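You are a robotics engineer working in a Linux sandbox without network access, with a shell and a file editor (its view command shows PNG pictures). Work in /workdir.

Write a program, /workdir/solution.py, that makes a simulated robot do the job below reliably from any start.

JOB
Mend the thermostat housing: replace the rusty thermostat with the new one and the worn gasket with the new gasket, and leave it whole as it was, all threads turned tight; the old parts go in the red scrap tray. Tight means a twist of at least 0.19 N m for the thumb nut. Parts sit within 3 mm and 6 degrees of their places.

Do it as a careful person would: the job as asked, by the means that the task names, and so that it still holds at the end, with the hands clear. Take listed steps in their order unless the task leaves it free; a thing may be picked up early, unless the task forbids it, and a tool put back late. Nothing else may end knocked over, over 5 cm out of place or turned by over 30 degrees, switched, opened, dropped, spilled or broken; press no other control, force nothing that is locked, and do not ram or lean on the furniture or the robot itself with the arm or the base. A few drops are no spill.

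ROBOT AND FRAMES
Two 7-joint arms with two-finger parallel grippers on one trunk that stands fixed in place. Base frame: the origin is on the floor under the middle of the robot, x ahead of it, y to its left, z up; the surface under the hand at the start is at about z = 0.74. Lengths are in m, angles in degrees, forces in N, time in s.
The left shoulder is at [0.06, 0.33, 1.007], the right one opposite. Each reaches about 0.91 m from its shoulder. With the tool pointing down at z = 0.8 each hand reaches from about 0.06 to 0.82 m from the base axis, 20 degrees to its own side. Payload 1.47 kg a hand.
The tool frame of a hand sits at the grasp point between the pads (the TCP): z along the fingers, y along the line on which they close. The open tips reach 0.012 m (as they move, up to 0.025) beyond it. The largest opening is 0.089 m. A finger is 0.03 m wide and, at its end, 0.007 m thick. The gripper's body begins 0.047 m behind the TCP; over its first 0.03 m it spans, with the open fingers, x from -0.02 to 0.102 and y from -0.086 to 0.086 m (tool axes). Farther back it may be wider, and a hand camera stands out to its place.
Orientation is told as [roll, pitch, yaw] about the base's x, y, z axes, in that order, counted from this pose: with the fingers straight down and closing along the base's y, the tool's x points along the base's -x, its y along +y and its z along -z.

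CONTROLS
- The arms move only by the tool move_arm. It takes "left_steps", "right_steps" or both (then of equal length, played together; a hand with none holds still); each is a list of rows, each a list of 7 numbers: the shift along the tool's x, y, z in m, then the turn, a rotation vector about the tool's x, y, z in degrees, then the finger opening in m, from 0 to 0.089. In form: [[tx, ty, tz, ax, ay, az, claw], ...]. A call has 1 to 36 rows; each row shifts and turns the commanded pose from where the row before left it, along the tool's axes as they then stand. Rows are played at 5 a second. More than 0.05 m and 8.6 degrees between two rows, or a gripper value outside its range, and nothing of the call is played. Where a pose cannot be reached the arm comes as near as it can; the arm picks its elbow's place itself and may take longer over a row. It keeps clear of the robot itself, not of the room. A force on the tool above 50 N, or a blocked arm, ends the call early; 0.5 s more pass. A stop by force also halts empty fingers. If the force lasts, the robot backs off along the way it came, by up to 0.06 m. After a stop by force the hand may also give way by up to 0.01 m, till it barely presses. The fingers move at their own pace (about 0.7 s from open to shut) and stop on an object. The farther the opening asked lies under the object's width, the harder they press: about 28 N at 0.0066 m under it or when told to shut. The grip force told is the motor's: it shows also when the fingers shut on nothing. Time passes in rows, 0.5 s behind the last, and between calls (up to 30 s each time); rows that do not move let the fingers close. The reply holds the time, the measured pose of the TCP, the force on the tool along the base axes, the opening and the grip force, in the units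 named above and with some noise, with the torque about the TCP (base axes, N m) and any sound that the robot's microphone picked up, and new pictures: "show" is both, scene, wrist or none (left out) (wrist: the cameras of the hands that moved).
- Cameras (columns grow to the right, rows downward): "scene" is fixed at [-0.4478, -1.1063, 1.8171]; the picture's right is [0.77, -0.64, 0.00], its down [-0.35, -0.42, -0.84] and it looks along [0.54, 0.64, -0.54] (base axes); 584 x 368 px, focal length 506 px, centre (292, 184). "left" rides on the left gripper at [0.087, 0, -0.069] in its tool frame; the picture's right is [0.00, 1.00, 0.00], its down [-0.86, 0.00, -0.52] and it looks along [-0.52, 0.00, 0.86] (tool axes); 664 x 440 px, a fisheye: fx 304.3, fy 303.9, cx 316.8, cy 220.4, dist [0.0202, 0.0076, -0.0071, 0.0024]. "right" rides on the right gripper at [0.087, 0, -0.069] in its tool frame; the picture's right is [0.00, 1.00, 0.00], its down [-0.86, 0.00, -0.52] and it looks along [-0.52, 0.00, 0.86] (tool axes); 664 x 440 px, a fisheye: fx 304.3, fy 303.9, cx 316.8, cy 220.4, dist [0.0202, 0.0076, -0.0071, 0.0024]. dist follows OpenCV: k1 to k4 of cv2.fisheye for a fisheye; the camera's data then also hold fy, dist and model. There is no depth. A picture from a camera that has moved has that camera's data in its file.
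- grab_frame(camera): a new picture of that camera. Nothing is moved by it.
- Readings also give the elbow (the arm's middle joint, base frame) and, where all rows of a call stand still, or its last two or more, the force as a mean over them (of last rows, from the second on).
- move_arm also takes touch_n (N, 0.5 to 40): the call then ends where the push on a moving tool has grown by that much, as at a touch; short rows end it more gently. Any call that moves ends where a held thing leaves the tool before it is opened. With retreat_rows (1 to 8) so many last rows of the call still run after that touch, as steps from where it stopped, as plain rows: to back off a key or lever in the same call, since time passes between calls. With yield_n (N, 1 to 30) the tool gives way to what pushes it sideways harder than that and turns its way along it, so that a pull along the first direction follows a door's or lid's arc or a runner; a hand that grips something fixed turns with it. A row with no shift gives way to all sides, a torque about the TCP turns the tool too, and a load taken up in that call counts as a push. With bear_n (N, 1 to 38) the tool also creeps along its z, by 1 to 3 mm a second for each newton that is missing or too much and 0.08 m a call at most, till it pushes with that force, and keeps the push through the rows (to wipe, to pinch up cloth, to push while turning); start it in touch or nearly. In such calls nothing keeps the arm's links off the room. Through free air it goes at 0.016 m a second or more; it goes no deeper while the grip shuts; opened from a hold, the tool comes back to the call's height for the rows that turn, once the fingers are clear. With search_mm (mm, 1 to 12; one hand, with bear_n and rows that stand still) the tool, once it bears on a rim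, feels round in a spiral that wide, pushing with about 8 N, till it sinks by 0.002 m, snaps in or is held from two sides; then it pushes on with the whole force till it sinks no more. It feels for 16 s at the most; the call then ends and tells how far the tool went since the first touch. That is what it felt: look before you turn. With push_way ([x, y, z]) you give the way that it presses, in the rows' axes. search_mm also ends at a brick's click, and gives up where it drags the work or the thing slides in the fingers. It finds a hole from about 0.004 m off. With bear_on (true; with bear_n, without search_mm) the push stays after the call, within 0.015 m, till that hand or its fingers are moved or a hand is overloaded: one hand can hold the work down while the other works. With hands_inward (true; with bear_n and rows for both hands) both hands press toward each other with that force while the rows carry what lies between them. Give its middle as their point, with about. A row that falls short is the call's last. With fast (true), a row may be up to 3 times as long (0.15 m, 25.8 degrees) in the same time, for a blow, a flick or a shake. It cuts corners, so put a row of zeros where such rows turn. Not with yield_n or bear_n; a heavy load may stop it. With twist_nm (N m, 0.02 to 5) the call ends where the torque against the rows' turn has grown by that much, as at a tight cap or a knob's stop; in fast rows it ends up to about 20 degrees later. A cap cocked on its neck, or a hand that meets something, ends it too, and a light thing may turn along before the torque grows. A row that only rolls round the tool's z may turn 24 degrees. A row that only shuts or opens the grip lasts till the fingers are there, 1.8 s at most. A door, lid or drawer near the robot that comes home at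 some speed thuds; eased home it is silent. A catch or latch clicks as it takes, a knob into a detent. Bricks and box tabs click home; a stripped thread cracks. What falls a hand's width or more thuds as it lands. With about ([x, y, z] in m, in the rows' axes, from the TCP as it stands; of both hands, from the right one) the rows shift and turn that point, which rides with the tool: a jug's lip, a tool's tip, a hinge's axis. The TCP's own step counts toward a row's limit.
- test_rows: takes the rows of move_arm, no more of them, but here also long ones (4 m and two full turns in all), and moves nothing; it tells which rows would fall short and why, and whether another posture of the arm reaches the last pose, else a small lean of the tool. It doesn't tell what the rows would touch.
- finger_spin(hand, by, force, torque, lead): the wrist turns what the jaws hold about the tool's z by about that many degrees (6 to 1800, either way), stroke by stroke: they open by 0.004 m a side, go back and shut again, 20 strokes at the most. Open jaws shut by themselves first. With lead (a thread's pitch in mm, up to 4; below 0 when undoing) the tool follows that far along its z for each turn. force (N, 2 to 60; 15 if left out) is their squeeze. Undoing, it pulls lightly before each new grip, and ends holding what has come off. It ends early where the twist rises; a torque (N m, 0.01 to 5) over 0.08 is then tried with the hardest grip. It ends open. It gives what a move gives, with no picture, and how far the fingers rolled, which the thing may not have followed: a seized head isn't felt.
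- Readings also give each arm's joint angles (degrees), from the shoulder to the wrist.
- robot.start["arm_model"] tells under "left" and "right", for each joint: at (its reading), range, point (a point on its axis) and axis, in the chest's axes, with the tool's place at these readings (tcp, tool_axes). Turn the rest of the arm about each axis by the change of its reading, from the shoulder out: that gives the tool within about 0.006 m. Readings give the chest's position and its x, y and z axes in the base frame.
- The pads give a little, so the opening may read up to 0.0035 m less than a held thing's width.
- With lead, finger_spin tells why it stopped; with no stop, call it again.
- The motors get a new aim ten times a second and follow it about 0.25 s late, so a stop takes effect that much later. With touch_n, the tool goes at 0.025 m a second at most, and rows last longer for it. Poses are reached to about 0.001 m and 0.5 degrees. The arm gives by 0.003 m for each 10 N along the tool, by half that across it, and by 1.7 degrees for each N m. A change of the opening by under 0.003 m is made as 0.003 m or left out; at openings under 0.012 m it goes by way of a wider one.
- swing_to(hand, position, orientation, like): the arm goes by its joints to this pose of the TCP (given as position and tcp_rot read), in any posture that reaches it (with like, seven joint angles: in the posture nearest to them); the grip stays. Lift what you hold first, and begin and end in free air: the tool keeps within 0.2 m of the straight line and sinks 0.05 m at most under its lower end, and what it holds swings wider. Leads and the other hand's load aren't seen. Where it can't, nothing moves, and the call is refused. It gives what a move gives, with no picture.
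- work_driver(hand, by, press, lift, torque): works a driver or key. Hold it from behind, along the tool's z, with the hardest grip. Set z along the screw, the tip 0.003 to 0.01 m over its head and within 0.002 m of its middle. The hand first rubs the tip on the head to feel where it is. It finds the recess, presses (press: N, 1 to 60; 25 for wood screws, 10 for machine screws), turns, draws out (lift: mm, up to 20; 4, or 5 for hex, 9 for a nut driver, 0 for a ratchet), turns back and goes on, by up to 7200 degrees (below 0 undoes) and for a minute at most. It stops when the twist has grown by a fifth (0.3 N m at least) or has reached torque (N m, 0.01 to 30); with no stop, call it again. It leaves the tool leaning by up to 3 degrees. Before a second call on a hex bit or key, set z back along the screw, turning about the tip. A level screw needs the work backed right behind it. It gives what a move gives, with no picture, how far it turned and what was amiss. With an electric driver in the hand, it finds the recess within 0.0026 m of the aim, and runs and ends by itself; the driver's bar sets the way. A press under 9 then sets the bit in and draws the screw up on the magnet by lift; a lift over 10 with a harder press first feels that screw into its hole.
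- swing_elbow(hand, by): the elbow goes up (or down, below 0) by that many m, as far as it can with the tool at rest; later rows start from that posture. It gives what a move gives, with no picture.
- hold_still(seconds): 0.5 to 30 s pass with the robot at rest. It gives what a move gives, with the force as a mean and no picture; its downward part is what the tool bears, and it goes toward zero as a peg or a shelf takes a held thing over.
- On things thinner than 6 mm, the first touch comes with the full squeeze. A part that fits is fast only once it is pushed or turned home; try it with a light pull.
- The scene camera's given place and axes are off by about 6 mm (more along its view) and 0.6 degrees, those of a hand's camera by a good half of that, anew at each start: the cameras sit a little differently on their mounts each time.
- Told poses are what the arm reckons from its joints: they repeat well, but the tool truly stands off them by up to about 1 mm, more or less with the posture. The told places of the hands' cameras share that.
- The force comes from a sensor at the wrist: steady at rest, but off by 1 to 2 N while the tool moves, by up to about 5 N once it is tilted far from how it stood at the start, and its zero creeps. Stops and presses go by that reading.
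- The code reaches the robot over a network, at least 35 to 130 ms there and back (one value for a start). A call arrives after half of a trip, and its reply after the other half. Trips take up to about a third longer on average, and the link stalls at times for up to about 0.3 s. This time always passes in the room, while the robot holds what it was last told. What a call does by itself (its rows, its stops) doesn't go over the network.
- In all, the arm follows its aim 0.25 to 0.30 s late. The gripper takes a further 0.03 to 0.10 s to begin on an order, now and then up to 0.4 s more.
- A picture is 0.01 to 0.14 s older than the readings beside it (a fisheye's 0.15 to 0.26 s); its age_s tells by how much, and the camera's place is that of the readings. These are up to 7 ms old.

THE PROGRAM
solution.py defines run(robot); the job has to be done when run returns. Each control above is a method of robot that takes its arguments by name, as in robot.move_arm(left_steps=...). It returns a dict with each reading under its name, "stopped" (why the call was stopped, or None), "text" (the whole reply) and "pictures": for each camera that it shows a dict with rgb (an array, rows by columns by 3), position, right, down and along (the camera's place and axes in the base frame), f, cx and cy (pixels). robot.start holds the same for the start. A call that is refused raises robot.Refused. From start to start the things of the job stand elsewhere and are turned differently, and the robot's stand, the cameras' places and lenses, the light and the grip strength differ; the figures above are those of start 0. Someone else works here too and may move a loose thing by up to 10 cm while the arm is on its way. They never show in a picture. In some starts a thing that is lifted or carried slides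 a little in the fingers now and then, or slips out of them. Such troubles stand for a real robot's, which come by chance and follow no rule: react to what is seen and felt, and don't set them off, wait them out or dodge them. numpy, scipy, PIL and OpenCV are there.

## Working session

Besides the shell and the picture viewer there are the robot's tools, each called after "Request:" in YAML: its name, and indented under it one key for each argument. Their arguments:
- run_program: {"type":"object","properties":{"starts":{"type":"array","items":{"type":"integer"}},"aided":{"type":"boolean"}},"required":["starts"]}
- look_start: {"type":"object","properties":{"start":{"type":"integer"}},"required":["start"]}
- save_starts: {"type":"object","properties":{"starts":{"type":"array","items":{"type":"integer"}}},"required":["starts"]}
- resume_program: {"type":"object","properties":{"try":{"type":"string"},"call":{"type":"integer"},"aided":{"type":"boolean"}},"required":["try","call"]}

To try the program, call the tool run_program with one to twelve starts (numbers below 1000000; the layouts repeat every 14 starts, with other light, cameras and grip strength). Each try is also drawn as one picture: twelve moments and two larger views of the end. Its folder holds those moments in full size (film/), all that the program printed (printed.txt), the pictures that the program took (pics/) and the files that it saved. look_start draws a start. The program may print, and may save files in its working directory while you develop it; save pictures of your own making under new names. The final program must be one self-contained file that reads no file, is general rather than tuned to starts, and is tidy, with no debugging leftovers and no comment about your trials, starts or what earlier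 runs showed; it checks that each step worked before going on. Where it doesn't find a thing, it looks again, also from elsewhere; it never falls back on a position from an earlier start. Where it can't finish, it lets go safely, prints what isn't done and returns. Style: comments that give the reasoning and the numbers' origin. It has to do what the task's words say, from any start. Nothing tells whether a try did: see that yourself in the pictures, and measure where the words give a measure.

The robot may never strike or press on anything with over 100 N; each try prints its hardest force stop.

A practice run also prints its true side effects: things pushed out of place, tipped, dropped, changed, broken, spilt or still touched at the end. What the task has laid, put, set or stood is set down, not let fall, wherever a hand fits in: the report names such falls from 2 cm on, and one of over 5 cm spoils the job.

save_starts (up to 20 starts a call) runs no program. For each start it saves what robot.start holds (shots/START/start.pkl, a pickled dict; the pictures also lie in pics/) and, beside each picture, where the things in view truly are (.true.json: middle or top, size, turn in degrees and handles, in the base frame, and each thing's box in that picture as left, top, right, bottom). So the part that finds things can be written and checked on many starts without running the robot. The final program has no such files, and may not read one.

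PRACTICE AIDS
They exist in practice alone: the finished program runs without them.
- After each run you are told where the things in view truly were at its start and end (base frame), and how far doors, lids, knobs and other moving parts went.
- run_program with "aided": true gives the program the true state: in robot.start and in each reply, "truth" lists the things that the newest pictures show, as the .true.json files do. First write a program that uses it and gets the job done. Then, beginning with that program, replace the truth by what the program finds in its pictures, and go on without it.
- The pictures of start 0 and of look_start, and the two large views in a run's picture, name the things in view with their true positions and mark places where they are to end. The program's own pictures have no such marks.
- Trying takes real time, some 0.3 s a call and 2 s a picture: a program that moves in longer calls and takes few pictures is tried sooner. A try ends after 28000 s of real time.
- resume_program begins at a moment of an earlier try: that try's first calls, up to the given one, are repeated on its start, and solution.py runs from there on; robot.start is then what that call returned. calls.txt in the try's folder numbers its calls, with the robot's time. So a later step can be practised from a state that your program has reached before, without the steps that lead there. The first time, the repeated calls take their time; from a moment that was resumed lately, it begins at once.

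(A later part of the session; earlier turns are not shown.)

```bash
cd /workdir; cat dev/src/30_hand.py dev/src/35_parts.py dev/src/40_bench.py
```

```text
# ---------------------------------------------------------------------------
# The arms
# ---------------------------------------------------------------------------

DOWN = np.diag([-1.0, 1.0, -1.0])  # the tool's axes at roll, pitch and yaw 0
WIDE = 0.089
STILL = np.zeros(6)


def tool_down(place, yaw):
    return pose(place, turn(Z * yaw) @ DOWN)


def backed(tool, by):
    return shifted(tool, -by * tool[:3, 2])


class Arm:
    """The joints of one arm, from robot.start["arm_model"]."""

    def __init__(self, start, name):
        model = start["arm_model"][name]
        self.side = 1 if name == "left" else -1
        chest = pose(start["chest position"], np.array(start["chest axes"]).T)
        self.at, self.range = np.array(model["at"]), np.array(model["range"])
        self.points = carry_points(chest, np.array(model["point"]))
        self.axes = unit(np.array(model["axis"]) @ chest[:3, :3].T)
        self.home = chest @ pose(model["tcp"], Rotation.from_matrix(np.array(model["tool_axes"]).T).as_matrix())
        self.shoulder = self.points[0]

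    def chain(self, joints):
        """The tool's pose at these joint angles, and each joint's point and axis."""
        moved, points, axes = np.eye(4), [], []
        for point, axis, spin in zip(self.points, self.axes, turn(self.axes * (joints - self.at)[:, None])):
            points.append(carry_points(moved, point))
            axes.append(moved[:3, :3] @ axis)
            moved = moved @ pose(point - spin @ point, spin)
        return moved @ self.home, np.array(points), np.array(axes)

    def posture(self, tool):
        """Joint angles for a tool pose with the elbow up, or None if out of reach.

        The third joint sets the elbow. It is turned aside only where the last joint
        would otherwise stand at its stop."""
        out = tool[:3, 3] - 0.247 * tool[:3, 2] - self.shoulder  # the wrist is 0.247 m behind the TCP
        if not 0.3 < np.linalg.norm(out) < 0.73:
            return None
        heading = np.degrees(np.arctan2(out[1], out[0]))
        wound = np.degrees(np.arctan2(-out @ tool[:3, 1], -out @ tool[:3, 0])) % 360 - 180
        free = [0, 1, 3, 4, 5, 6]
        for elbow in (0, 25, -25):
            joints = np.array([-self.side * heading, 20, elbow, 90, 0, 70, self.side * wound])
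            for _ in range(15):
                now, points, axes = self.chain(joints)
                miss = np.r_[tool[:3, 3] - now[:3, 3], np.radians(turn_vector(tool[:3, :3] @ now[:3, :3].T))]
                if np.abs(miss).max() < 1e-4:
                    break
                rates = np.hstack([np.cross(axes, now[:3, 3] - points), axes])[free].T
                step = np.degrees(np.linalg.lstsq(rates, miss, rcond=None)[0])
                joints[free] += step / max(1, np.abs(step).max() / 25)
            else:
                return None
            joints[6] = (joints[6] + 180) % 360 - 180
            # The elbow is straight near 25 degrees and the wrist at 0: both are stayed away from.
            if joints[3] < 39 or joints[5] < 15:
                return None
            if np.all((joints > self.range[:, 0] + 4) & (joints < self.range[:, 1] - 4)):
                return joints
        return None

    def roll_room(self, joints, way):
        """How far the tool can roll (way 1 screws in, -1 out) till the last joint is 17 degrees off its stop."""
        if joints is None:
            return -np.inf
        tool, _, axes = self.chain(joints)
        return self.range[6, 1] - 17 - way * np.sign(axes[6] @ tool[:3, 2]) * joints[6]


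class Hand:
    """One arm in motion. It keeps track of the commanded pose, from which all rows count."""

    def __init__(self, robot, name, readings):
        self.robot, self.name, self.readings = robot, name, readings
        self.arm = Arm(robot.start, name)
        self.mount = Mount(robot.start["pictures"][name], self.tool())
        self.aim = self.tool()
        self.opening = WIDE
        self.part = self.grip = self.held = None  # what it holds, how, and its pose in the tool's frame
        self.housing = None  # where this arm reckons the housing to be; the arms differ by up to 1 mm

    def read(self, what):
        return np.array(self.readings[f"{self.name}_{what}"], float)

    def tool(self):
        axes = Rotation.from_euler("xyz", self.read("tcp_rot"), degrees=True).as_matrix()
        return pose(self.read("position"), axes @ DOWN)

    def call(self, control, **options):
        """Any control; True if it was stopped early. It keeps up with where a held part is."""
        reply = getattr(self.robot, control)(**options)
        self.readings.update(reply)
        if reply["stopped"]:
            self.aim = self.tool()
        if self.part:
            self.part.frame = self.tool() @ self.held
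            if not self.gripping():
                part, self.part, self.aim = self.part, None, self.tool()
                part.lose()
                raise Mishap("it slipped out of the fingers")
        return bool(reply["stopped"])

    def gripping(self):
        """The pads give by up to 3.5 mm; empty jaws go on to the opening asked."""
        return abs(self.read("width") - self.grip.width) < 5 * MM

    def play(self, rows, **options):
        """Play rows (shift, turn and, if it differs from the present one, opening); True if stopped early."""
        steps = [[float(value) for value in (*row, self.opening)[:7]] for row in rows]
        for first in range(0, len(steps), 36):
            for row in steps[first:first + 36]:
                self.aim = self.aim @ pose(row[:3], turn(row[3:6]))
            if self.call("move_arm", **{f"{self.name}_steps": steps[first:first + 36]}, **options):
                return True
        return False

    def set_opening(self, opening):
        if opening != self.opening:
            self.opening = opening
            self.play([STILL])

    def rows_to(self, goal, step=0.02):
        change = inverse(self.aim) @ goal
        shift, spin = change[:3, 3], turn_vector(change[:3, :3])
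        count = max(1, int(np.ceil(max(np.linalg.norm(shift) / step, np.linalg.norm(spin) / 8))))
        return [(*(turn(-spin * k / count) @ shift / count), *(spin / count)) for k in range(count)]

    def go(self, goal):
        if self.play(self.rows_to(goal)):
            raise Mishap("the hand met something")

    def feel(self, by, step, touch):
        """Shift in rows of `step` until the push has grown by `touch` N; True at a touch."""
        return self.play(self.rows_to(shifted(self.aim, by), step), touch_n=touch)

    def home_in(self, goal):
        """Take out the last millimetre. The joints stick and slip, so 70 % is corrected at a time."""
        self.play(self.rows_to(goal) + [STILL])
        for _ in range(3):
            tool = self.tool()
            miss, spin = (goal - tool)[:3, 3], turn_vector(goal[:3, :3] @ tool[:3, :3].T)
            if np.linalg.norm(miss[:2]) < 0.3 * MM and np.linalg.norm(spin) < 0.3:
                break
            self.play(self.rows_to(nudged(self.aim, 0.7 * np.r_[miss, spin], pose(tool[:3, 3]))) + [STILL])

    def swing(self, goal, joints):
        angles = Rotation.from_matrix(goal[:3, :3] @ DOWN).as_euler("xyz", degrees=True)
        stopped = self.call("swing_to", hand=self.name, position=goal[:3, 3].tolist(),
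                            orientation=angles.tolist(), like=joints.tolist())
        if stopped:
            raise Mishap("the arm was stopped on its way")
        self.aim = goal

    def roll_room(self, way):
        return self.arm.roll_room(self.read("joint angles"), way)

    def look(self):
        """A picture. It is up to 0.26 s old, so the arm first gets time to come to rest."""
        self.play([STILL], show="wrist")
        return self.view(self.read("width"))

    def view(self, opening):
        return View(self.readings["pictures"][self.name], self.mount, self.tool(), opening)


def roll_rows(angle, pitch=0.0):
    """Rows that roll the tool, at most 24 degrees each, and follow a thread."""
    count = max(1, int(np.ceil(abs(angle) / 24)))
    return [(0, 0, pitch * angle / count / 360, 0, 0, angle / count)] * count


# ---------------------------------------------------------------------------
# The things of the job
# ---------------------------------------------------------------------------

class Grip:
    """A way to hold a part: the pads press at a point of it, `depth` beyond the TCP (all in mm).

    Leaning (about the closing line) and rolling (across it) make the arm reach farther.
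    A rolled part swings flat against the pads as it is lifted. Only a square grip
    is used to fit a part into the housing."""

    def __init__(self, point, yaw, depth, width, opening, lean=0, roll=0, aside=0):
        self.width, self.opening, self.square = width * MM, opening * MM, lean == roll == 0
        flat = turn(Z * yaw) @ DOWN @ turn(Y * lean)
        self.flat, self.rolled = (pose((point - axes @ (aside, 0, depth)) * MM, axes) for axes in (flat, flat @ turn(X * roll)))

    def poses(self, part, frame):
        """The tool's pose to take a part at frame, and the part's pose in the hand after that.

        The lowest corner of a finger stays 1.8 mm over what the part rests on."""
        corners = carry_points(frame @ self.rolled, np.vstack(finger_boxes(self.opening)))
        lift = Z * np.clip(max(part.underside(frame), BENCH) + 1.8 * MM - corners[:, 2].min(), 0, 8 * MM)
        return shifted(frame @ self.rolled, lift), inverse(shifted(frame @ self.flat, lift)) @ frame


class Thing:
    """Something to be found on the bench.

    Turns about z in steps of `period` degrees leave it as it was. A search tries
    yaws in steps of `stride` and accepts a fit that scores at least `bar`."""

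    beyond = 0.15  # it is looked for from this x on

    def __init__(self, name, shape, colour, period, stride, spread, bar, body=None):
        self.name, self.shape, self.colour, self.spread, self.bar = name, shape, colour, spread, bar
        self.body = body or shape
        self.turns = [spun(yaw) for yaw in range(0, 360, period)]
        self.rests = [spun(yaw) for yaw in range(0, period, stride)]
        self.frame = None  # its pose, as long as that is known
        self.last = None  # the place where it was known to be before

    def lose(self):
        self.frame, self.last = None, self.frame[:3, 3]

    def middle(self):
        return carry_points(self.frame, self.shape.middle)

    def underside(self, frame):
        return carry_points(frame, self.shape.points)[:, 2].min()

    def alike(self, frame):
        return [frame @ spin for spin in self.turns]


# seat is a part's pose in the housing's frame. Sinking into it, the part first
# needs to be on the mark when it is `mouth` above.

class Nut(Thing):
    grips = [Grip((0, 0, 27), 0, 16, 25.7, 34, lean) for lean in (0, 20, -20)]
    mouth = 8 * MM

    def __init__(self, side):
        super().__init__(f"{'left' if side > 0 else 'right'} thumb nut", NUT, "black", 15, 15,
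                         spread_of(2, 0.3, 0, 0), 0.45)
        self.seat = pose(np.array([0, side * STUD, 78]) * MM)
        self.threaded = self.tight = True


class Outlet(Thing):
    grips = [Grip((3, 0, 50), yaw, 15, 33.9, 52, lean) for lean in (0, 20, -20) for yaw in (0, 180)]
    seat, mouth = pose(Z * 68 * MM), 18 * MM

    def __init__(self):
        super().__init__("water outlet", OUTLET, "grey", 360, 10, spread_of(4, 0.3, 0, 5), 0.4)


class Gasket(Thing):
    # It is held by a tab, best with the camera over the ring. Leaning fingers take the
    # tab with their lower corner, which would otherwise meet the bench.
    grips = [Grip((-51.5, 0, 6), yaw, 20, 17.8, 30, lean, roll, -9 * np.sign(lean))
             for roll in (0, 10, -10) for lean in (0, 12, -12, 24, -24, 36, -36) for yaw in (180, 0)]
    seat, mouth = pose(Z * 64 * MM), 22 * MM

    def __init__(self, name, colour):
        super().__init__(name, gasket_shape(colour), colour, 180, 10, spread_of(5, 6, 8, 6), 0.6)
        # It often lies with one side on something else.
        self.rests = [shifted(rest, Z * 6 * MM) for rest in self.rests]


class Thermostat(Thing):
    grips = [Grip((0, 0, 42), 90, 18 - abs(lean) / 10, 11.9, 28, lean) for lean in (0, 10, -10, 20, -20, 30, -30)]
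    seat, mouth = pose(Z * 34 * MM), 4 * MM

    def __init__(self, name, metal, dome):
        super().__init__(name, thermostat_shape(metal, dome), dome, 180, 30, spread_of(3, 0.3, 0, 20), 0.55)


# ---------------------------------------------------------------------------
# What is known of the bench
# ---------------------------------------------------------------------------

CELL = 0.01


def score(fit):
    return np.sqrt(fit.quality * fit.likeness)


class Bench:
    """Where the things of the job are, and where the bench top is bare."""

    def __init__(self):
        self.housing = Thing("housing", HOUSING, "black", 180, 8, spread_of(8, 0, 0, 5), 0.4)
        self.leaflet = Thing("leaflet", LEAFLET, "grey", 360, 8, spread_of(20, 0, 0, 5), 0.5)
        # It faces the robot from the back of the bench; the floor in front is as grey as it is.
        self.leaflet.rests, self.leaflet.beyond = [spun(yaw) for yaw in range(-60, 61, 8)], 0.5
        self.tray = Thing("scrap tray", TRAY, "red", 180, 8, spread_of(8, 0, 0, 5), 0.6, TRAY_WALLS)
        self.nuts, self.outlet = [Nut(1), Nut(-1)], Outlet()
        self.old_gasket, self.new_gasket = Gasket("worn gasket", "rust"), Gasket("new gasket", "blue")
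        self.old_thermostat = Thermostat("rusty thermostat", "rust", "rust")
        self.new_thermostat = Thermostat("new thermostat", "grey", "brass")
        self.things = [self.housing, self.leaflet, self.tray, *self.nuts, self.outlet,
                       self.old_gasket, self.new_gasket, self.old_thermostat, self.new_thermostat]
        # A map of all that the arms reach: 1 is bare, 0 is taken, 0.5 has not been seen.
        xs, ys = np.meshgrid(np.arange(0.15, 1.05, CELL), np.arange(-0.9, 0.9, CELL), indexing="ij")
        self.cells = np.stack([xs, ys, np.full_like(xs, BENCH)], -1)
        self.bare = np.full(xs.shape, 0.5)

    def others(self, *but):
        return [(thing.body, thing.frame) for thing in self.things if thing.frame is not None and thing not in but]

    def cell_of(self, points):
        index = np.round((points - self.cells[0, 0])[..., :2] / CELL).astype(np.int32)
        return np.clip(index, 0, np.array(self.bare.shape, np.int32) - 1)

    def note(self, view):
        """Enter a picture in the map. Far off, low things hide too much behind them."""
        pixels = view.project(self.cells)
        sight = view.camera()[:3, 3] - self.cells
        seen = (sample(view.clear, pixels) > 0.99) & (unit(sight)[..., 2] > 0.5)
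        seen[seen] = ~hidden(self.cells[seen], view, self.others())
        self.bare[seen] = sample(view.colours["bench"], pixels)[seen]

    def clutter_under(self, points):
        return 1 - self.bare[tuple(self.cell_of(points).T)].mean()

    def room_for(self, part):
        """For each cell, the gap that the part would have all round if it stood there."""
        free = (self.bare > 0.7).astype(np.uint8)
        for shape, frame in self.others(part):
            cv2.fillConvexPoly(free, cv2.convexHull(self.cell_of(carry_points(frame, shape.points))[:, ::-1].copy()), 0)
        radius = np.linalg.norm(part.shape.points[:, :2], axis=1).max()
        return (cv2.distanceTransform(free, cv2.DIST_L2, 5) - 1) * CELL - radius

    def spots(self, part, near):
        """Bare places for a part, the nearest first; a gap of 5 cm for the fingers is worth a detour."""
        room = self.room_for(part)
        cost = np.linalg.norm((self.cells - near)[..., :2], axis=-1) + 4 * np.maximum(0.05 - room, 0)
        cost[room < 0.012] = np.inf
        while np.isfinite(cost.min()):
            spot = self.cells[np.unravel_index(cost.argmin(), cost.shape)]
            cost[np.linalg.norm(self.cells - spot, axis=-1) < 0.03] = np.inf
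            yield spot

    def best_fit(self, thing, frames, views, spread, about=None):
        covers = self.others(thing)
        fits = [refine(thing.shape, frame, views, spread, covers, about) for frame in frames]
        return max(fits, key=score, default=Fit(None, 0, 0))

    def search(self, thing, views, middle=(0.6, 0), reach=0.7):
        """Look for a thing all over the pictures; True if it was found."""
        covers = self.others(thing)
        xs, ys = (max(middle[0] - reach, thing.beyond), middle[0] + reach), (middle[1] - reach, middle[1] + reach)
        frames = [settle(thing.shape, frame, [view], thing.spread, covers) for view in views
                  for frame in scan(thing.shape, thing.colour, thing.rests, view, xs, ys, covers)]
        fit = self.best_fit(thing, frames, views, thing.spread)
        if score(fit) >= thing.bar:
            thing.frame = fit.frame
        return score(fit) >= thing.bar

    def track(self, thing, view, spread=None, about=None):
        """Find a thing again at or near its known pose; True if it is there."""
        spread = thing.spread if spread is None else spread
        rough = settle(thing.shape, thing.frame, [view], spread, self.others(thing), about)
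        fit = self.best_fit(thing, [thing.frame, rough], [view], spread, about)
        if score(fit) >= 0.8 * thing.bar:
            thing.frame = fit.frame
        return score(fit) >= 0.8 * thing.bar

    def confirm(self, thing, view):
        """Check a loose thing in a fresh picture. Someone may have moved it by up to 10 cm."""
        if not (self.track(thing, view) or self.search(thing, [view], thing.middle(), 0.14)):
            thing.lose()
            raise Mishap(f"the {thing.name} is not where it was")

    def assemble(self, frame):
        """Note the housing as it is at first, with the old parts in it."""
        self.housing.frame = frame
        for part in (*self.nuts, self.outlet, self.old_gasket, self.old_thermostat):
            part.frame = self.seat_of(part)

    def seat_of(self, part):
        return self.housing.frame @ part.seat

    def seated(self, part):
        """In its place, to a little less than the job's 3 mm and 6 degrees."""
        if part.frame is None:
            return False
        misses = [apart(part.frame, seat) for seat in part.alike(self.seat_of(part))]
        return any(shift < 2.5 * MM and (angle < 4 or isinstance(part, Nut)) for shift, angle in misses)

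    def laid_aside(self, part):
        return part.frame is not None and part.underside(part.frame) < BENCH + 0.02

    def in_tray(self, part):
        if part.frame is None or self.tray.frame is None:
            return False
        points = carry_points(inverse(self.tray.frame) @ part.frame, part.shape.points)
        return np.all(np.abs(points[:, :2]) < (0.112, 0.077)) and points[:, 2].min() < 0.012
```

```bash
cd /workdir; cat dev/src/45_moves.py dev/src/90_run.py; cat dev/devtail.py dev/lg.sh dev/mk.sh
```

```text
# ---------------------------------------------------------------------------
# Getting about: which hand, which grip, which way
# ---------------------------------------------------------------------------

CLUTTER = 0.033  # the other things that lie about are no higher than this
HOVER = 0.055  # the hand looks from this far off; a carried part then clears the clutter
OVERHEAD = 1.08  # at this height of the TCP the hand clears the leaflet, the tallest thing

Way = namedtuple("Way", "hand grip source goal")


def rise(part, frame):
    """How far a part goes straight up from a pose: off the housing, till it is 2 cm over the 86 mm studs."""
    height = part.underside(frame) - BENCH
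    return HOVER if height < 0.02 else max(0.106 - height, 0.02)


class Mover:
    """Moves one hand at a time, while the other waits at its side."""

    def __init__(self, robot):
        self.robot, self.bench = robot, Bench()
        readings = dict(robot.start)
        self.hands = [Hand(robot, name, readings) for name in ("left", "right")]
        self.hand = self.hands[0]

    def gap_at(self, tool, opening, floor, part=None, held=None):
        """The least gap of the gripper, and of a part that it holds, to the known things and to a level floor."""
        bodies = [(gripper(opening), tool)] + ([] if held is None else [(part.shape, tool @ held)])
        others = self.bench.others(part)
        return min(min(clearance(shape, frame, others), carry_points(frame, shape.points)[:, 2].min() - floor)
                   for shape, frame in bodies)

    def strain(self, hand, tools, before):
        """How awkward a short path is for an arm that comes from the joint angles `before`.

        It is inf if the path is out of reach or needs the wrist rewound on the way."""
        postures = [hand.arm.posture(tool) for tool in tools]
        if any(joints is None for joints in postures) or np.ptp(postures, axis=0).max() > 40:
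            return np.inf
        joints = np.array(postures)
        return (max(np.abs(joints[:, 6]).max() - 145, 0) / 15 + max(60 - joints[:, 3].min(), 0) / 10
                + np.abs(joints[0] - before).max() / 200)

    def effort(self, hand, grip, part, frame, before):
        """The cost of taking or leaving a part at a pose; inf if that cannot be done."""
        tool = grip.poses(part, frame)[0]
        cost = self.strain(hand, [tool, backed(tool, HOVER), shifted(tool, Z * rise(part, frame))], before)
        body = carry_points(tool, gripper(grip.opening).points[-32:])
        if cost == np.inf or body[:, 2].min() < BENCH + CLUTTER or self.gap_at(tool, grip.opening, BENCH, part) < MM:
            return np.inf
        # Things that are not part of the job show only as taken cells under the fingertips.
        tips = carry_points(tool, np.vstack(finger_boxes(grip.opening)[::4]))
        return cost + 3 * self.bench.clutter_under(tips) * (tips[:, 2].min() < BENCH + CLUTTER)

    def easiest(self, hand, grip, part, frames, source=None):
        before = hand.read("joint angles") if source is None else hand.arm.posture(grip.poses(part, source)[0])
        costs = [self.effort(hand, grip, part, frame, before) for frame in frames]
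        return frames[np.argmin(costs)] if min(costs, default=np.inf) < np.inf else None

    def plan(self, part, frame, places, square=False):
        """A hand and a grip that take a part from frame to the first of places that they can.

        Each place is a list of poses that serve equally well."""
        hands = sorted(self.hands, key=lambda hand: hand is not self.hand)
        starts = [(hand, grip, self.easiest(hand, grip, part, part.alike(frame)))
                  for grip in part.grips if grip.square or not square for hand in hands]
        starts = [start for start in starts if start[2] is not None]
        for goals in places if starts else []:
            for hand, grip, source in starts:
                goal = self.easiest(hand, grip, part, goals, source)
                if goal is not None:
                    return Way(hand, grip, source, goal)
        return None

    def raised(self, tool, height):
        """A pose at that height over tool, drawn in toward the shoulder as far as the reach asks."""
        inward = unit((self.hand.arm.shoulder - tool[:3, 3]) * (1, 1, 0))
        poses = [shifted(tool, Z * max(height - tool[2, 3], 0) + inward * by) for by in np.arange(0, 0.2, 0.02)]
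        return next((above for above in poses if self.hand.arm.posture(above) is not None), tool)

    def passable(self, postures):
        """Whether swings through these postures keep 1 cm from all things, or as much as the two ends do."""
        hand = self.hand

        def gap(joints):
            opening = hand.grip.opening if hand.part else hand.opening
            return self.gap_at(hand.arm.chain(joints)[0], opening, BENCH + CLUTTER, hand.part,
                               hand.held if hand.part else None)

        least = min(0.012, gap(postures[0]), gap(postures[-1])) - 2 * MM
        return all(gap(a + (b - a) * share) > least for a, b in zip(postures, postures[1:])
                   for share in np.linspace(0, 1, int(np.abs(b - a).max() / 2.5) + 3)[1:])

    def travel(self, goal):
        """Swing to a pose by the lowest clear route: what slips then has not far to fall."""
        hand = self.hand
        routes = [[goal]]
        for height in np.arange(min(hand.aim[2, 3], goal[2, 3]) + 0.03, OVERHEAD + 0.06, 0.03):
            first, last = self.raised(hand.aim, height), self.raised(goal, height)
            routes += [[last, goal], [first, goal], [first, last, goal]]
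        for route in routes:
            postures = [hand.arm.posture(tool) for tool in route]
            if all(joints is not None for joints in postures) and self.passable([hand.read("joint angles")] + postures):
                for tool, joints in zip(route, postures):
                    hand.swing(tool, joints)
                return
        raise Mishap("there is no clear way for the hand")

    def park(self):
        side = self.hand.arm.side
        self.travel(tool_down((0.30, 0.46 * side, OVERHEAD), 90 * side))

    def use(self, hand):
        if hand is not self.hand:
            self.park()
            self.hand = hand

    def look(self):
        view = self.hand.look()
        self.bench.note(view)
        return view

    def viewpoint(self, hand, point, distance, sides):
        """A pose with the fingers pointing at a point, leaning outward no more than the reach asks.

        sides are the yaws to choose from; at 0 the camera is toward the shoulder."""
        out = unit((point - hand.arm.shoulder) * (1, 1, 0))
        heading = np.degrees(np.arctan2(out[1], out[0]))
        for lean in (0, 12, 24, 36, 48):
            for side in sides:
                axes = turn(np.cross(out, Z) * lean) @ turn(Z * (heading + side)) @ DOWN
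                tool = backed(pose(point, axes), distance)
                if hand.arm.posture(tool) is not None and self.gap_at(tool, WIDE, BENCH + CLUTTER) > 0.015:
                    return tool
        return None


def run(robot):
    Job(robot).mend()


# ===== development only =====
import pickle,time,traceback
np.set_printoptions(suppress=True,precision=2,linewidth=220)
_LOG=[None]
def log(*a):
    if _LOG[0] is None: _LOG[0]=open('log.txt','w',buffering=1)
    print(*a,file=_LOG[0])
class Spy:
    def __init__(s,robot):
        s.r=robot; s.start=robot.start; s.Refused=robot.Refused; s.rd=dict(robot.start); s.n=0; s.T={}; s.truth=robot.start.get('truth') or []; s.job=None
    def __getattr__(s,name):
        f=getattr(s.r,name)
        def g(**kw):
            try: rep=f(**kw)
            except s.Refused as e: log('REFUSED',name,e); raise
            s.n+=1; s.rd.update(rep)
            if rep.get('truth') is not None: s.truth=rep['truth']
            h=kw.get('hand') or ('left' if 'left_steps' in kw else 'right' if 'right_steps' in kw else s.job.hand.name)
            rows=np.array(kw.get(h+'_steps',np.zeros((0,7))))
            o=' '.join(f'{k}={v}' for k,v in kw.items() if not k.endswith('steps') and k not in('hand','position','orientation','like'))
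            d='%dr d%s a%s' %(len(rows),(rows[:,:3].sum(0)*1e3).round(1),rows[:,3:6].sum(0).round(1)) if len(rows) else name
            log('  %3d %6.1f %s %s %s -> %s rot%s w%.1f F%s%s T%.2f J7 %.0f %s'%(s.n,rep['t'],h[0],d,o,(np.array(rep[h+'_position'])*1e3).round(1),np.array(rep[h+'_tcp_rot']),rep[h+'_width']*1e3,np.array(rep[h+'_force']),
                ' m%.1f'%rep[h+'_mean force'][2] if h+'_mean force' in rep else '',rep[h+'_torque'][2],rep[h+'_joint angles'][6],('STOP '+rep['stopped'][:90]) if rep['stopped'] else ''))
            for l in rep['text'].split('\n'):
                if any(w in l.lower() for w in('sound','heard','thud','click','crack','short','could not')): log('      TEXT',l[:200])
            for c,pic in (rep.get('pictures') or {}).items():
                if c!='scene' and kw.get('show'):
                    hd=s.job.hand
                    pickle.dump({'pic':pic,'truth':rep.get('truth'),'rd':{k:v for k,v in s.rd.items() if k not in('pictures','arm_model','truth')},'mount':(hd.mount.place,hd.mount.change),
                                 'frames':{t.name:t.frame for t in s.job.bench.things},'held':(hd.part.name,hd.held) if hd.part else None},open(f'{s.n:03d}{c[0]}.pkl','wb'))
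            return rep
        return g
def describe(thing,frame):
    if frame is None: return 'None'
    c=carry_points(frame,thing.shape.middle); N={'housing':'worn gasket','leaflet':'thermostat leaflet','scrap tray':'red scrap tray'}.get(thing.name,'thumb nut' if 'nut' in thing.name else thing.name)
    ts=[t for t in SPY.truth if t['name']==N and 'centre' in t]; t=min(ts,key=lambda t:np.linalg.norm(c-t['centre']),default=None)
    return '%s yaw %.1f tilt %.1f'%((c*1e3).round(1),np.degrees(np.arctan2(frame[1,0],frame[0,0])),angle_between(frame[:3,2],Z))+(' | truth-est %s yaw %.0f tilt %.0f'%(((t['centre']-c)*1e3).round(1),t['yaw']+90,t['tilt']) if t else '')
def trace(cls,name,after=None):
    f=getattr(cls,name)
    def g(self,*a,**k):
        if not after: log(name.upper(),*[x.name for x in a if isinstance(x,Thing)],*[(x.hand.name,[g is x.grip for g in a[0].grips].index(True)) for x in a if isinstance(x,Way)])
        try: r=f(self,*a,**k)
        except Trouble as e:
            if not hasattr(e,'told'): e.told=1; log('!!!',type(e).__name__,name,e)
            raise
        if after: after(self,r,*a,**k)
        return r
    setattr(cls,name,g)
trace(Bench,'best_fit',lambda s,r,thing,*a,**k:log('      fit %s q%.2f l%.2f s%.2f'%(thing.name,r.quality,r.likeness,score(r)),describe(thing,r.frame)))
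trace(Mechanic,'study_housing',lambda s,r:log('      study',s.hand.name,s.hand.mount.change*[1e3,1e3,1e3,1,1,1],describe(s.bench.housing,s.hand.housing)))
trace(Mechanic,'check_hold',lambda s,r,v:log('      held',(s.hand.held[:3,3]*1e3).round(1),turn_vector(s.hand.held[:3,:3]@s.hand.grip.flat[:3,:3]).round(1),'nominal',(inverse(s.hand.grip.flat)[:3,3]*1e3).round(1)))
for _n in('pick','set_down','insert','screw_on','unscrew','run_down','tighten','find','free_hand','line_up','park'): trace(Job,_n)
_Job=Job
def Job(robot):
    job=_Job(robot); robot.job=job; return job
_run=run
def run(robot):
    global SPY
    SPY=Spy(robot); t0=time.time()
    try: _run(SPY)
    except Exception: print(traceback.format_exc()[-1500:]); log(traceback.format_exc())
    log('END real %.0f cpu %.0f'%(time.time()-t0,time.process_time()))
#!/bin/bash
# summary of a log: only headings, fits and stops
grep -E "^[A-Z!]|fit |held|study|TEXT|STOP" /workdir/runs/$1/log.txt | sed -E 's/ rot\[[^]]*\]//; s/ a\[[^]]*\]//; s/STOP stopped in row ([0-9]+) \((left|right) hand\)?/STOP r\1/; s/ +/ /g; s/\[ /[/g; s/truth-est/T/' | cut -c1-${2:-150}
#!/bin/bash
cd /workdir/dev; ./build.sh; cat lib.py devtail.py $1 > ../solution.py; cd ..; python3 -c "import solution"
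```

```bash
cd /workdir; cat dev/src/50_job.py
```

```text
# ---------------------------------------------------------------------------
# Handling parts
# ---------------------------------------------------------------------------

PITCH = 1.25 * MM
# Where a part that missed is tried next, in mm from where it was seen to belong.
OFFSETS = [(0, 0), (0, 0), *ring(0.9, corners=4), *ring(1.7, corners=6)]


class Mechanic(Mover):
    def study_housing(self):
        """Fix the housing's pose and this hand's camera together, from two opposite sides."""
        hand, bench = self.hand, self.bench
        hand.set_opening(WIDE)
        views, finger_views = [], []
        for side in (1, -1):
            tool = self.viewpoint(hand, bench.housing.frame[:3, 3] + Z * 0.06, 0.16, side * np.array([90, 60, 120, 30]))
            if tool is not None:
                self.travel(tool)
                views.append(self.look())
                finger_views.append(hand.view(None))
        covers, spread = bench.others(bench.housing), spread_of(4, 0.5, 0.1, 1)
        rough = settle(HOUSING, bench.housing.frame, views, spread, covers)
        fit = refine(HOUSING, rough, views, spread, covers, finger_views=finger_views)
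        if score(fit) < bench.housing.bar:
            raise Trouble("the housing does not look as it should from near by")
        self.place_housing(fit.frame)
        hand.housing = fit.frame
        return views

    def place_housing(self, frame):
        """A better pose for the housing carries the parts in it along."""
        bench = self.bench
        for part in bench.things[3:]:
            if bench.seated(part) and part is not self.hand.part:
                part.frame = frame @ inverse(bench.housing.frame) @ part.frame
        bench.housing.frame = frame

    def take_over(self, hand):
        self.use(hand)
        if hand.housing is None:
            self.study_housing()
        self.place_housing(hand.housing)

    def find(self, thing):
        """Look for a thing from ever farther off where it was last."""
        grid = [np.array([x, y, BENCH]) for x in (0.4, 0.62) for y in (-0.5, -0.25, 0, 0.25, 0.5)]
        last = grid[2] if thing.last is None else np.array([*thing.last[:2], BENCH])
        grid.sort(key=lambda point: np.linalg.norm(point - last))
        stations = [] if thing.last is None else [(last, 0.24, (side, side * 1.5, side / 2)) for side in (90, -90)]
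        for point, distance, sides in stations + [(point, OVERHEAD - BENCH, (30, -30)) for point in grid]:
            hands = sorted(self.hands, key=lambda hand: np.linalg.norm(point - hand.arm.shoulder) - 0.1 * (hand is self.hand))
            tool = self.viewpoint(hands[0], point, distance, sides)
            if tool is not None:
                self.use(hands[0])
                self.hand.set_opening(WIDE)
                self.travel(tool)
                if self.bench.search(thing, [self.look()], point, 0.4):
                    return
        raise Trouble(f"the {thing.name} is nowhere to be seen")

    def pick(self, part, way):
        self.take_over(way.hand)
        hand, bench, grip = self.hand, self.bench, way.grip
        part.frame = way.source
        hand.set_opening(grip.opening)
        self.travel(backed(grip.poses(part, way.source)[0], HOVER))
        bench.confirm(part, self.look())
        shift, angle = apart(part.frame, way.source)
        if shift > 0.015 or angle > 15:
            raise Mishap("it has been moved")
        tool, held = grip.poses(part, part.frame)
        hand.home_in(backed(tool, HOVER))
        down = tool[:3, 2]
        if hand.feel(down * (HOVER - 0.01), 5 * MM, 5) or hand.feel(down * 0.01, 2 * MM, 3):
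            if np.linalg.norm((hand.tool() - tool)[:3, 3]) > 3 * MM:
                raise Mishap("something is in the way of the fingers")
        hand.grip = grip
        hand.set_opening(grip.width - 0.01)  # this far under its width, a part gets the full squeeze
        if not hand.gripping():
            raise Mishap("the fingers missed it")
        if isinstance(part, Nut) and part.threaded:
            self.unscrew(part)
        hand.part, hand.held = part, held
        part.frame = hand.tool() @ hand.held
        if hand.feel(Z * rise(part, part.frame), 4 * MM, 15):
            raise Mishap("it is caught on something")

    def check_hold(self, view):
        """See how the part sits in the fingers now. It can slide and swing in the plane of the pads."""
        hand = self.hand
        pads = hand.tool() @ pose(Z * 0.017)
        spread = np.array([2 * MM, 0.5 * MM, 2 * MM, 1, 4, 0 if isinstance(hand.part, Nut) else 1]) + 1e-9
        if not (self.bench.track(hand.part, view, spread, pads) or self.bench.track(hand.part, view, 4 * spread, pads)):
            raise Mishap("it sits badly in the fingers")
        hand.held = inverse(hand.tool()) @ hand.part.frame

    def tool_for(self, frame, height):
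        return shifted(frame, Z * height) @ inverse(self.hand.held)

    def let_go(self):
        hand = self.hand
        hand.part = None
        hand.set_opening(hand.grip.opening)
        hand.feel(-hand.aim[:3, 2] * HOVER, 5 * MM, 8)

    def set_down(self, part, goal, base=None):
        """Stand the held part at goal, on the bench or in a base that may have been moved meanwhile."""
        hand, bench = self.hand, self.bench
        for _ in range(3):
            self.travel(self.tool_for(goal, HOVER))
            view = self.look()
            self.check_hold(view)
            if not base:
                break
            before = base.frame
            bench.confirm(base, view)
            base.frame = min(base.alike(base.frame), key=lambda frame: apart(frame, before)[1])
            goal = base.frame @ inverse(before) @ goal
            if apart(base.frame, before)[0] < 0.01:
                break
        hand.go(self.tool_for(goal, HOVER))
        if not hand.feel(-Z * (HOVER - 0.008), 5 * MM, 5):
            hand.feel(-Z * 0.014, 1.5 * MM, 2.5)
        if part.frame[2, 3] - goal[2, 3] > 6 * MM:
            hand.feel(Z * 0.04, 5 * MM, 15)
            bench.bare[tuple(bench.cell_of(goal[:3, 3]))] = 0
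            raise Mishap("something lies where it was to go")
        self.let_go()
        part.frame = pose((*part.frame[:2, 3], goal[2, 3]), goal[:3, :3])
        bench.confirm(part, self.look())

    def line_up(self, part, goal, offset):
        """Hold the part just over its way in, judging part and housing by the same picture."""
        hand, bench = self.hand, self.bench
        seat = inverse(bench.housing.frame) @ goal
        view = self.look()
        self.check_hold(view)
        housing = bench.best_fit(bench.housing, [hand.housing], [view], spread_of(0.3, 0.1, 0, 0.1)).frame
        goal = shifted(housing @ seat, np.array([*offset, 0]) * MM)
        hand.home_in(self.tool_for(goal, part.mouth + 4 * MM))
        return goal

    def approach(self, part, goal):
        """Bring the held part over the studs, then straight down to just over its way in."""
        self.travel(self.tool_for(goal, rise(part, goal)))
        self.check_hold(self.look())
        self.hand.go(self.tool_for(goal, rise(part, goal)))
        self.hand.feel((self.tool_for(goal, part.mouth + 5 * MM) - self.hand.aim)[:3, 3], 4 * MM, 4)

    def insert(self, part, goal):
        hand = self.hand
        self.approach(part, goal)
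        for offset in OFFSETS:
            self.line_up(part, goal, offset)
            hand.feel(-Z * (part.mouth + 8 * MM), 1.2 * MM, 3)
            if part.frame[2, 3] - goal[2, 3] < 2 * MM:
                self.let_go()
                part.frame = goal
                self.bench.confirm(part, self.look())
                return
            hand.go(shifted(hand.aim, Z * (goal[2, 3] + part.mouth + 5 * MM - part.frame[2, 3])))
        raise Mishap("it does not go in")

    # -- the thumb nuts --

    def over_stud(self, nut):
        """The pose for turning a nut: so high that the gripper's body passes over the spout."""
        axes = self.hand.aim[:3, :3]
        return pose(self.bench.seat_of(nut)[:3, 3] + Z * 48.5 * MM, turn(swing_between(axes[:, 2], -Z)) @ axes)

    def regrip(self, nut, way, squeeze):
        """Open, wind the wrist back for a whole stroke and take the nut again; gives the force at rest."""
        hand = self.hand
        hand.set_opening(hand.grip.opening)
        lift = 5 * MM
        hand.play(hand.rows_to(backed(self.over_stud(nut), lift)) + roll_rows(-way * hand.roll_room(-way))
                  + [(0, 0, lift, 0, 0, 0), STILL, STILL])
        unloaded = hand.read("mean force")[2]
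        hand.set_opening(hand.grip.width - squeeze)
        if not hand.gripping():
            raise Trouble(f"the {nut.name} is not on its stud")
        return unloaded

    def holds_on(self, rows, unloaded):
        """Play rows, then pull by 3 mm. A thread answers with 4 to 10 N, a free nut with its weight."""
        hand = self.hand
        hand.play(rows + [(0, 0, -3 * MM, 0, 0, 0), STILL, STILL, STILL])
        return unloaded - hand.read("mean force")[2] > 2

    def unscrew(self, nut):
        hand = self.hand
        nut.tight = False
        # The thread is some 7 turns long, and a stroke nearly one.
        for _ in range(14):
            unloaded = self.regrip(nut, -1, 0.01)
            if not self.holds_on(roll_rows(-hand.roll_room(-1), PITCH), unloaded):
                nut.threaded = False
                return
            hand.play([(0, 0, 3 * MM, 0, 0, 0)])
        raise Trouble(f"the {nut.name} does not come off")

    def screw_on(self, nut, goal):
        hand = self.hand
        # It arrives with the wrist wound back, so that the first stroke is a long one.
        goal = min(nut.alike(goal), key=lambda frame: abs(hand.arm.roll_room(
            hand.arm.posture(self.tool_for(frame, rise(nut, frame))), -1) - 15))
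        self.approach(nut, goal)
        for offset in OFFSETS:
            aim = self.line_up(nut, goal, offset)
            hand.play([STILL, STILL])
            unloaded = hand.read("mean force")[2]
            hand.feel(-Z * 10 * MM, MM, 3)
            rows, tool = [], shifted(hand.aim, -Z * 1.5 * MM)
            # The turn is about the stud, even if the nut sits a little askew in the fingers.
            step = inverse(tool) @ nudged(tool, np.array([0, 0, -PITCH * 8 / 360, 0, 0, -8]), pose(aim[:3, 3]))
            rows = hand.rows_to(tool) + [(*step[:3, 3], *turn_vector(step[:3, :3]))] * 29
            if self.holds_on(rows + [(0, 0, -1.5 * MM, 0, 0, 0)], unloaded):
                hand.play([(0, 0, 3 * MM, 0, 0, 0)])
                hand.part, nut.threaded = None, True
                return self.run_down(nut)
            hand.go(shifted(hand.aim, Z * 4 * MM))
            hand.play(roll_rows(-232))
            hand.go(self.tool_for(goal, nut.mouth + 5 * MM))
        raise Mishap("its thread does not catch")

    def run_down(self, nut):
        hand = self.hand
        for _ in range(14):
            self.regrip(nut, 1, 3 * MM)
            if hand.play(roll_rows(hand.roll_room(1), PITCH), twist_nm=0.2):
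                break
        else:
            raise Trouble(f"the {nut.name} does not come down")
        nut.frame = self.bench.seat_of(nut)
        self.tighten(nut)
        self.let_go()

    def tighten(self, nut):
        hand = self.hand
        self.regrip(nut, 1, 0.01)
        for _ in range(30):
            hand.play(roll_rows(4) + [STILL, STILL])
            if hand.read("torque")[2] > 0.29:
                nut.tight = True
                return
        raise Trouble(f"the {nut.name} does not get tight")


# ---------------------------------------------------------------------------
# The job
# ---------------------------------------------------------------------------

class Job(Mechanic):
    def survey(self):
        """Find the things of the job, the big ones first, as they hide or mimic the small ones."""
        bench, views = self.bench, []
        for hand in self.hands:
            align_camera(hand.view(None))
            views.append(hand.view(WIDE))
        self.hand = self.hands[1]
        for thing in (bench.leaflet, bench.housing):
            if not bench.search(thing, views):
                self.find(thing)
        bench.assemble(bench.housing.frame)
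        for thing in (bench.tray, bench.new_gasket, bench.new_thermostat):
            bench.search(thing, views)
        for view in views:
            bench.note(view)
        self.use(self.hands[0])
        views = self.study_housing()
        # The housing is the same both ways round; the outlet has to go back with its spout as it is.
        seats = [frame @ bench.outlet.seat for frame in bench.housing.alike(bench.housing.frame)]
        seat = bench.best_fit(bench.outlet, seats, views, spread_of(1, 0, 0, 0.5)).frame
        self.hand.housing = min(bench.housing.alike(bench.housing.frame), key=lambda frame: apart(frame, seat)[1])
        bench.assemble(self.hand.housing)

    def bench_places(self, part, near=None):
        """Bare places, by default in front of the housing, where both hands reach best; each nut on its side."""
        if near is None:
            housing = self.bench.housing.middle()
            near = housing - X * 0.17 + 2.3 * (self.bench.seat_of(part)[:3, 3] - housing)
        return ([spun(yaw, spot) for yaw in range(0, 360, 15)] for spot in self.bench.spots(part, near))

    def bring(self, part, places, put, done, square=False):
        """Take a part to one of places() and put it there, until done(part).

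        Where no hand can do it in one go, the part is set down on the way and taken anew."""
        for _ in range(10):
            try:
                for thing in (part, self.bench.tray):
                    if thing.frame is None:
                        self.find(thing)
                if done(part):
                    return
                way = self.plan(part, part.frame, places(), square)
                stop = way or self.plan(part, part.frame, (
                    [frame for frame in frames if self.plan(part, frame, places(), square)]
                    for frames in self.bench_places(part)))
                if not stop:
                    raise Trouble(f"the {part.name} is out of reach")
                self.pick(part, stop)
                if way:
                    put(part, way.goal)
                else:
                    self.set_down(part, stop.goal)
            except Mishap as mishap:
                print(f"{part.name}: {mishap}; trying again")
                self.free_hand()
        if not done(part):
            raise Trouble(f"the {part.name} could not be brought to its place")

    def free_hand(self):
        """After a mishap: set down what is held, or else draw the open fingers back."""
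        hand = self.hand
        for _ in range(3):
            if not hand.part:
                break
            part = hand.part
            goals = (self.easiest(hand, hand.grip, part, frames) for frames in self.bench_places(part, part.middle()))
            try:
                return self.set_down(part, next(goal for goal in goals if goal is not None))
            except Mishap:
                pass
        if hand.grip and self.gap_at(hand.tool(), hand.grip.opening, BENCH + CLUTTER) < 0.01:
            self.let_go()

    def lay_aside(self, part):
        self.bring(part, lambda: self.bench_places(part), self.set_down, self.bench.laid_aside, square=True)

    def scrap(self, part):
        bench = self.bench

        def places():
            # The gasket goes to one end of the tray, which leaves the other to the thermostat.
            xs, ys, stride = ((-28, 28), (-7, 0, 7), 90) if isinstance(part, Gasket) else ((-70, 70), (-30, 0, 30), 30)
            frames = [bench.tray.frame @ spun(yaw, np.array([x, y, 4]) * MM)
                      for x in xs for y in ys for yaw in range(0, 360, stride)]
            return [[frame for frame in frames if clearance(part.shape, frame, bench.others(part)) > 5 * MM]]

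        self.bring(part, places, lambda part, goal: self.set_down(part, goal, bench.tray), bench.in_tray)

    def install(self, part):
        bench = self.bench
        self.bring(part, lambda: [part.alike(bench.seat_of(part))],
                   self.screw_on if isinstance(part, Nut) else self.insert, bench.seated, square=True)

    def mend(self):
        bench = self.bench
        self.survey()
        for part in (*bench.nuts, bench.outlet):
            self.lay_aside(part)
        for part in (bench.old_gasket, bench.old_thermostat):
            self.scrap(part)
        for part in (bench.new_thermostat, bench.new_gasket, bench.outlet, *bench.nuts):
            self.install(part)
        self.park()
```

```bash
cd /workdir; cat dev/dv.py; dev/lg.sh 015_start13 170 | tail -42
```

```text
import pickle,json,glob,sys,time
from lib import *
import lib
from PIL import Image
np.set_printoptions(suppress=True,precision=3,linewidth=170)
R0=np.diag([-1.,1.,-1.])
def rot(rpy): return Rotation.from_euler('xyz',rpy,degrees=True).as_matrix()@R0
def mkview(pic,rd,mounts,h=None):
    if h is None: h=min(('left','right'),key=lambda h:np.linalg.norm(np.array(rd[h+'_position'])-pic['position']))
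    tool=pose(rd[h+'_position'],rot(rd[h+'_tcp_rot']))
    if h not in mounts: mounts[h]=Mount(pic,tool); mounts[h].place=np.array([0.087,0,-0.069])
    v=View(pic,mounts[h],tool,rd[h+'_width']); v.h=h; v.rd=rd
    return v
def lv(f,mounts=None):
    d=pickle.load(open('/workdir/runs/'+f+'.pkl','rb')); v=mkview(d['pic'],d['rd'],{} if mounts is None else mounts); v.truth=d.get('truth') or d['rd'].get('truth') or json.load(open('/workdir/shots/0/pics/000_scene.true.json'))['things']; v.name=f; return v
def startviews(i,mounts=None):
    s=pickle.load(open(f'/workdir/shots/{i}/start.pkl','rb')); mounts={} if mounts is None else mounts; out=[]
    for h in('left','right'):
        v=mkview(s['pictures'][h],s,mounts,h); v.truth=json.load(open(f'/workdir/shots/{i}/pics/000_{h}.true.json'))['things']; v.name=f'{i}{h}'; out.append(v)
    return out
def tru(v,name): return [t for t in v.truth if t['name']==name and 'centre' in t]
def overlay(v,items,zoom=3,half=110,centre=None,gain=1.3):
    if centre is None: centre=v.project(carry_points(items[0][1],items[0][0].middle))
    M=np.array([[zoom,0,zoom*(half-centre[0])],[0,zoom,zoom*(half-centre[1])]],float); n=int(2*half*zoom)
    im=cv2.warpAffine(np.clip(v.picture['rgb']*float(gain),0,255).astype(np.uint8),M,(n,n),flags=cv2.INTER_CUBIC)
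    for k,(sh,fr) in enumerate(items):
        eye=v.camera()[:3,3]; e=sh.seen_from(carry_points(inverse(fr),eye)); P=carry_points(fr,e.point); ok=np.ones(len(P),bool)
        for s2,f2 in items:
            if f2 is not fr: ok&=~s2.hides(carry_points(inverse(f2),P),carry_points(inverse(f2),eye))
        uv=v.project(P[ok]); c=sample(v.clear,uv)>0.5 if len(uv) else []
        for (x,y),r,cl in zip(uv@M[:,:2].T+M[:,2],e.rim[ok],c):
            if abs(x)<5000 and abs(y)<5000: cv2.circle(im,(int(x*16),int(y*16)),14,((255,255,0) if r else (255,0,255)) if cl else (255,0,0),-1,cv2.LINE_AA,4)
    cv2.putText(im,getattr(v,'name',''),(5,15),0,0.5,(255,255,255),1)
    return im
def sheet(ims,cols,f='/tmp/a.png'):
    h=max(i.shape[0] for i in ims);w=max(i.shape[1] for i in ims); rows=(len(ims)+cols-1)//cols
    M=np.zeros((rows*h,cols*w,3),np.uint8)
    for k,im in enumerate(ims): M[k//cols*h:k//cols*h+im.shape[0],k%cols*w:k%cols*w+im.shape[1]]=im if im.ndim==3 else im[...,None]
    Image.fromarray(M).save(f)
def hpose(v):
    t=tru(v,'worn gasket')[0]['centre']; return pose([t[0],t[1],BENCH])
def up(fr,z,y=0): return fr@pose([0,y*MM,z*MM])
def closed(H): return [(gasket_shape('rust'),up(H,64)),(OUTLET,up(H,68)),(NUT,up(H,78,54)),(NUT,up(H,78,-54))]

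def cal(st):
    MC=pickle.load(open('/workdir/dev/mounts.pkl','rb')); out={}
    for h in('left','right'):
        m=Mount.__new__(Mount); m.place=np.array([0.087,0,-0.069]); m.change=MC[st][h].copy(); out[h]=m
    return out
def lc(f): return lv(f,cal(int(f.split('/')[0].split('start')[1])))
def names(pat): return [f[14:-4] for f in sorted(glob.glob('/workdir/runs/'+pat+'.pkl'))]
def alltruth(i):
    T={}
    for c in('scene','left','right'):
        for t in json.load(open(f'/workdir/shots/{i}/pics/000_{c}.true.json'))['things']:
            if 'centre' in t or 'top' in t: T[t['name']]=t
    for n in names(f'01[23]_start{i%14}/*'):
        for t in pickle.load(open('/workdir/runs/'+n+'.pkl','rb'))['truth'] or []:
            if 'centre' in t or 'top' in t: T.setdefault(t['name'],t)
    return T
def calibrated_start(i):
    out=[]
    for v in startviews(i):
        align_camera(View(v.picture,v.mount,v.tool,None)); u=View(v.picture,v.mount,v.tool,0.089); u.name=v.name; u.truth=v.truth; u.h=v.h; out.append(u)
    return out
def lj(f):
    """a picture of a job run, with its calibrated mount and the frames known then"""
    d=pickle.load(open('/workdir/runs/'+f+'.pkl','rb')); h='left' if f[-1]=='l' else 'right'
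    m=Mount.__new__(Mount); m.place,m.change=d['mount']; v=mkview(d['pic'],d['rd'],{h:m},h); v.truth=d['truth']; v.name=f; v.frames=d['frames']; v.held=d['held']; return v
def benchof(v):
    b=Bench()
    for t in b.things: t.frame=v.frames.get(t.name)
    b.by={t.name:t for t in b.things}; return b
 fit housing q0.72 l0.46 s0.58 [645.3 -29.1 782.5] yaw 0.1 tilt 0.0 | T [-62.3 236.1 -32.5] yaw 15 tilt 0
 259 467.3 l 11r d[0.6 -0.2 12. ] touch_n=3 -> [644.6 -28.9 836.4] w12.0 F[0.6 0.7 0.6] T-0.02 J7 -56 STOP r7: the force on the tool changed by as much as was asked; the 
LINE_UP new thermostat
 fit new thermostat q0.82 l0.36 s0.54 [643.9 -27.7 805.7] yaw 0.1 tilt 0.7 | T [-0.9 0.7 -0.7] yaw 1 tilt 3
 held [2.5 -0.3 59.2] [0.4 3.5 0.7] nominal [0. 0. 60.]
 fit housing q0.70 l0.46 s0.56 [645.3 -29. 782.5] yaw 0.1 tilt 0.0 | T [-62.3 236. -32.5] yaw 15 tilt 0
 265 474.6 l 11r d[0.7 -0.2 12. ] touch_n=3 -> [644.4 -30.3 836. ] w12.0 F[2.1 0.5 0.4] T0.01 J7 -56 STOP r8: the force on the tool changed by as much as was asked; the c
LINE_UP new thermostat
 fit new thermostat q0.82 l0.34 s0.53 [643.4 -28.7 806. ] yaw 0.5 tilt 0.3 | T [-0.4 0.7 0. ] yaw 1 tilt 4
 held [2.3 -0.5 59.2] [0.7 3.2 0.2] nominal [0. 0. 60.]
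 fit housing q0.74 l0.46 s0.58 [645.4 -29. 782.5] yaw 0.1 tilt 0.0 | T [-62.4 236. -32.5] yaw 15 tilt 0
 270 480.8 l 11r d[0.7 -0.1 12. ] touch_n=3 -> [645.2 -31.8 835.5] w12.0 F[0.4 0.9 0.7] T0.01 J7 -56 STOP r8: the force on the tool changed by as much as was asked; the c
LINE_UP new thermostat
 fit new thermostat q0.83 l0.35 s0.54 [644.6 -30.4 805.5] yaw -0.0 tilt 0.3 | T [-0.6 0.4 -0.5] yaw 0 tilt 3
 held [2.2 -0.5 59.3] [0.8 3.2 0.2] nominal [0. 0. 60.]
 fit housing q0.74 l0.48 s0.59 [645.4 -28.9 782.5] yaw 0.1 tilt 0.0 | T [-62.4 235.9 -32.5] yaw 15 tilt 0
 277 488.9 l 10r d[0.6 -0.1 12. ] touch_n=3 -> [646.4 -31.7 835.6] w12.0 F[0.3 0.7 0.2] T-0.01 J7 -57 STOP r7: the force on the tool changed by as much as was asked; the 
!!! Mishap insert it does not go in
FREE_HAND
SET_DOWN new thermostat
 279 491.5 l swing_to -> [569.3 -33.7 855.1] w2.5 F[0.3 1.4 1.3] T-0.02 J7 -68 STOP stopped (left hand): the held thing left the tool; the commanded pose is now the measu
!!! Mishap set_down it slipped out of the fingers
FIND new thermostat
 fit new thermostat q0.24 l0.21 s0.22 [536.8 -64.7 763.3] yaw -15.6 tilt 0.0 | T [2.2 2.7 0.7] yaw -2 tilt 129
 fit new thermostat q0.45 l0.31 s0.38 [678.9 -425. 763.2] yaw 73.8 tilt 0.0 | T [-139.9 363. 0.8] yaw -2 tilt 129
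 fit new thermostat q0.32 l0.28 s0.30 [619.5 -280.4 763.2] yaw 82.3 tilt 0.0 | T [-80.5 218.4 0.8] yaw -2 tilt 129
 fit new thermostat q0.35 l0.30 s0.33 [637. -202.8 763.2] yaw 137.7 tilt 0.0 | T [-98. 140.8 0.8] yaw -2 tilt 129
PARK
 fit new thermostat q0.30 l0.33 s0.31 [536.7 -59.3 763.2] yaw 1.7 tilt 0.0 | T [2.3 -2.7 0.8] yaw -2 tilt 129
 fit new thermostat q0.20 l0.35 s0.26 [450.2 74.1 763.2] yaw 91.1 tilt 0.0 | T [88.8 -136.1 0.8] yaw -2 tilt 129
PARK
 fit new thermostat q0.00 l0.00 s0.00 None
 fit new thermostat q0.24 l0.24 s0.24 [454.1 -83.1 763.2] yaw -38.6 tilt 0.0 | T [84.9 21.1 0.8] yaw -2 tilt 129
PARK
 fit new thermostat q0.26 l0.35 s0.30 [463.6 -114.4 763.2] yaw 65.8 tilt 0.0 | T [75.4 52.4 0.8] yaw -2 tilt 129
 fit new thermostat q0.29 l0.33 s0.31 [636.1 -274.3 763.2] yaw 6.0 tilt 0.0 | T [-97.1 212.3 0.8] yaw -2 tilt 129
PARK
 fit new thermostat q0.00 l0.00 s0.00 None
 fit new thermostat q0.00 l0.00 s0.00 None
!!! Trouble find the new thermostat is nowhere to be seen
Traceback (most recent call last):
END real 685 cpu 24
```

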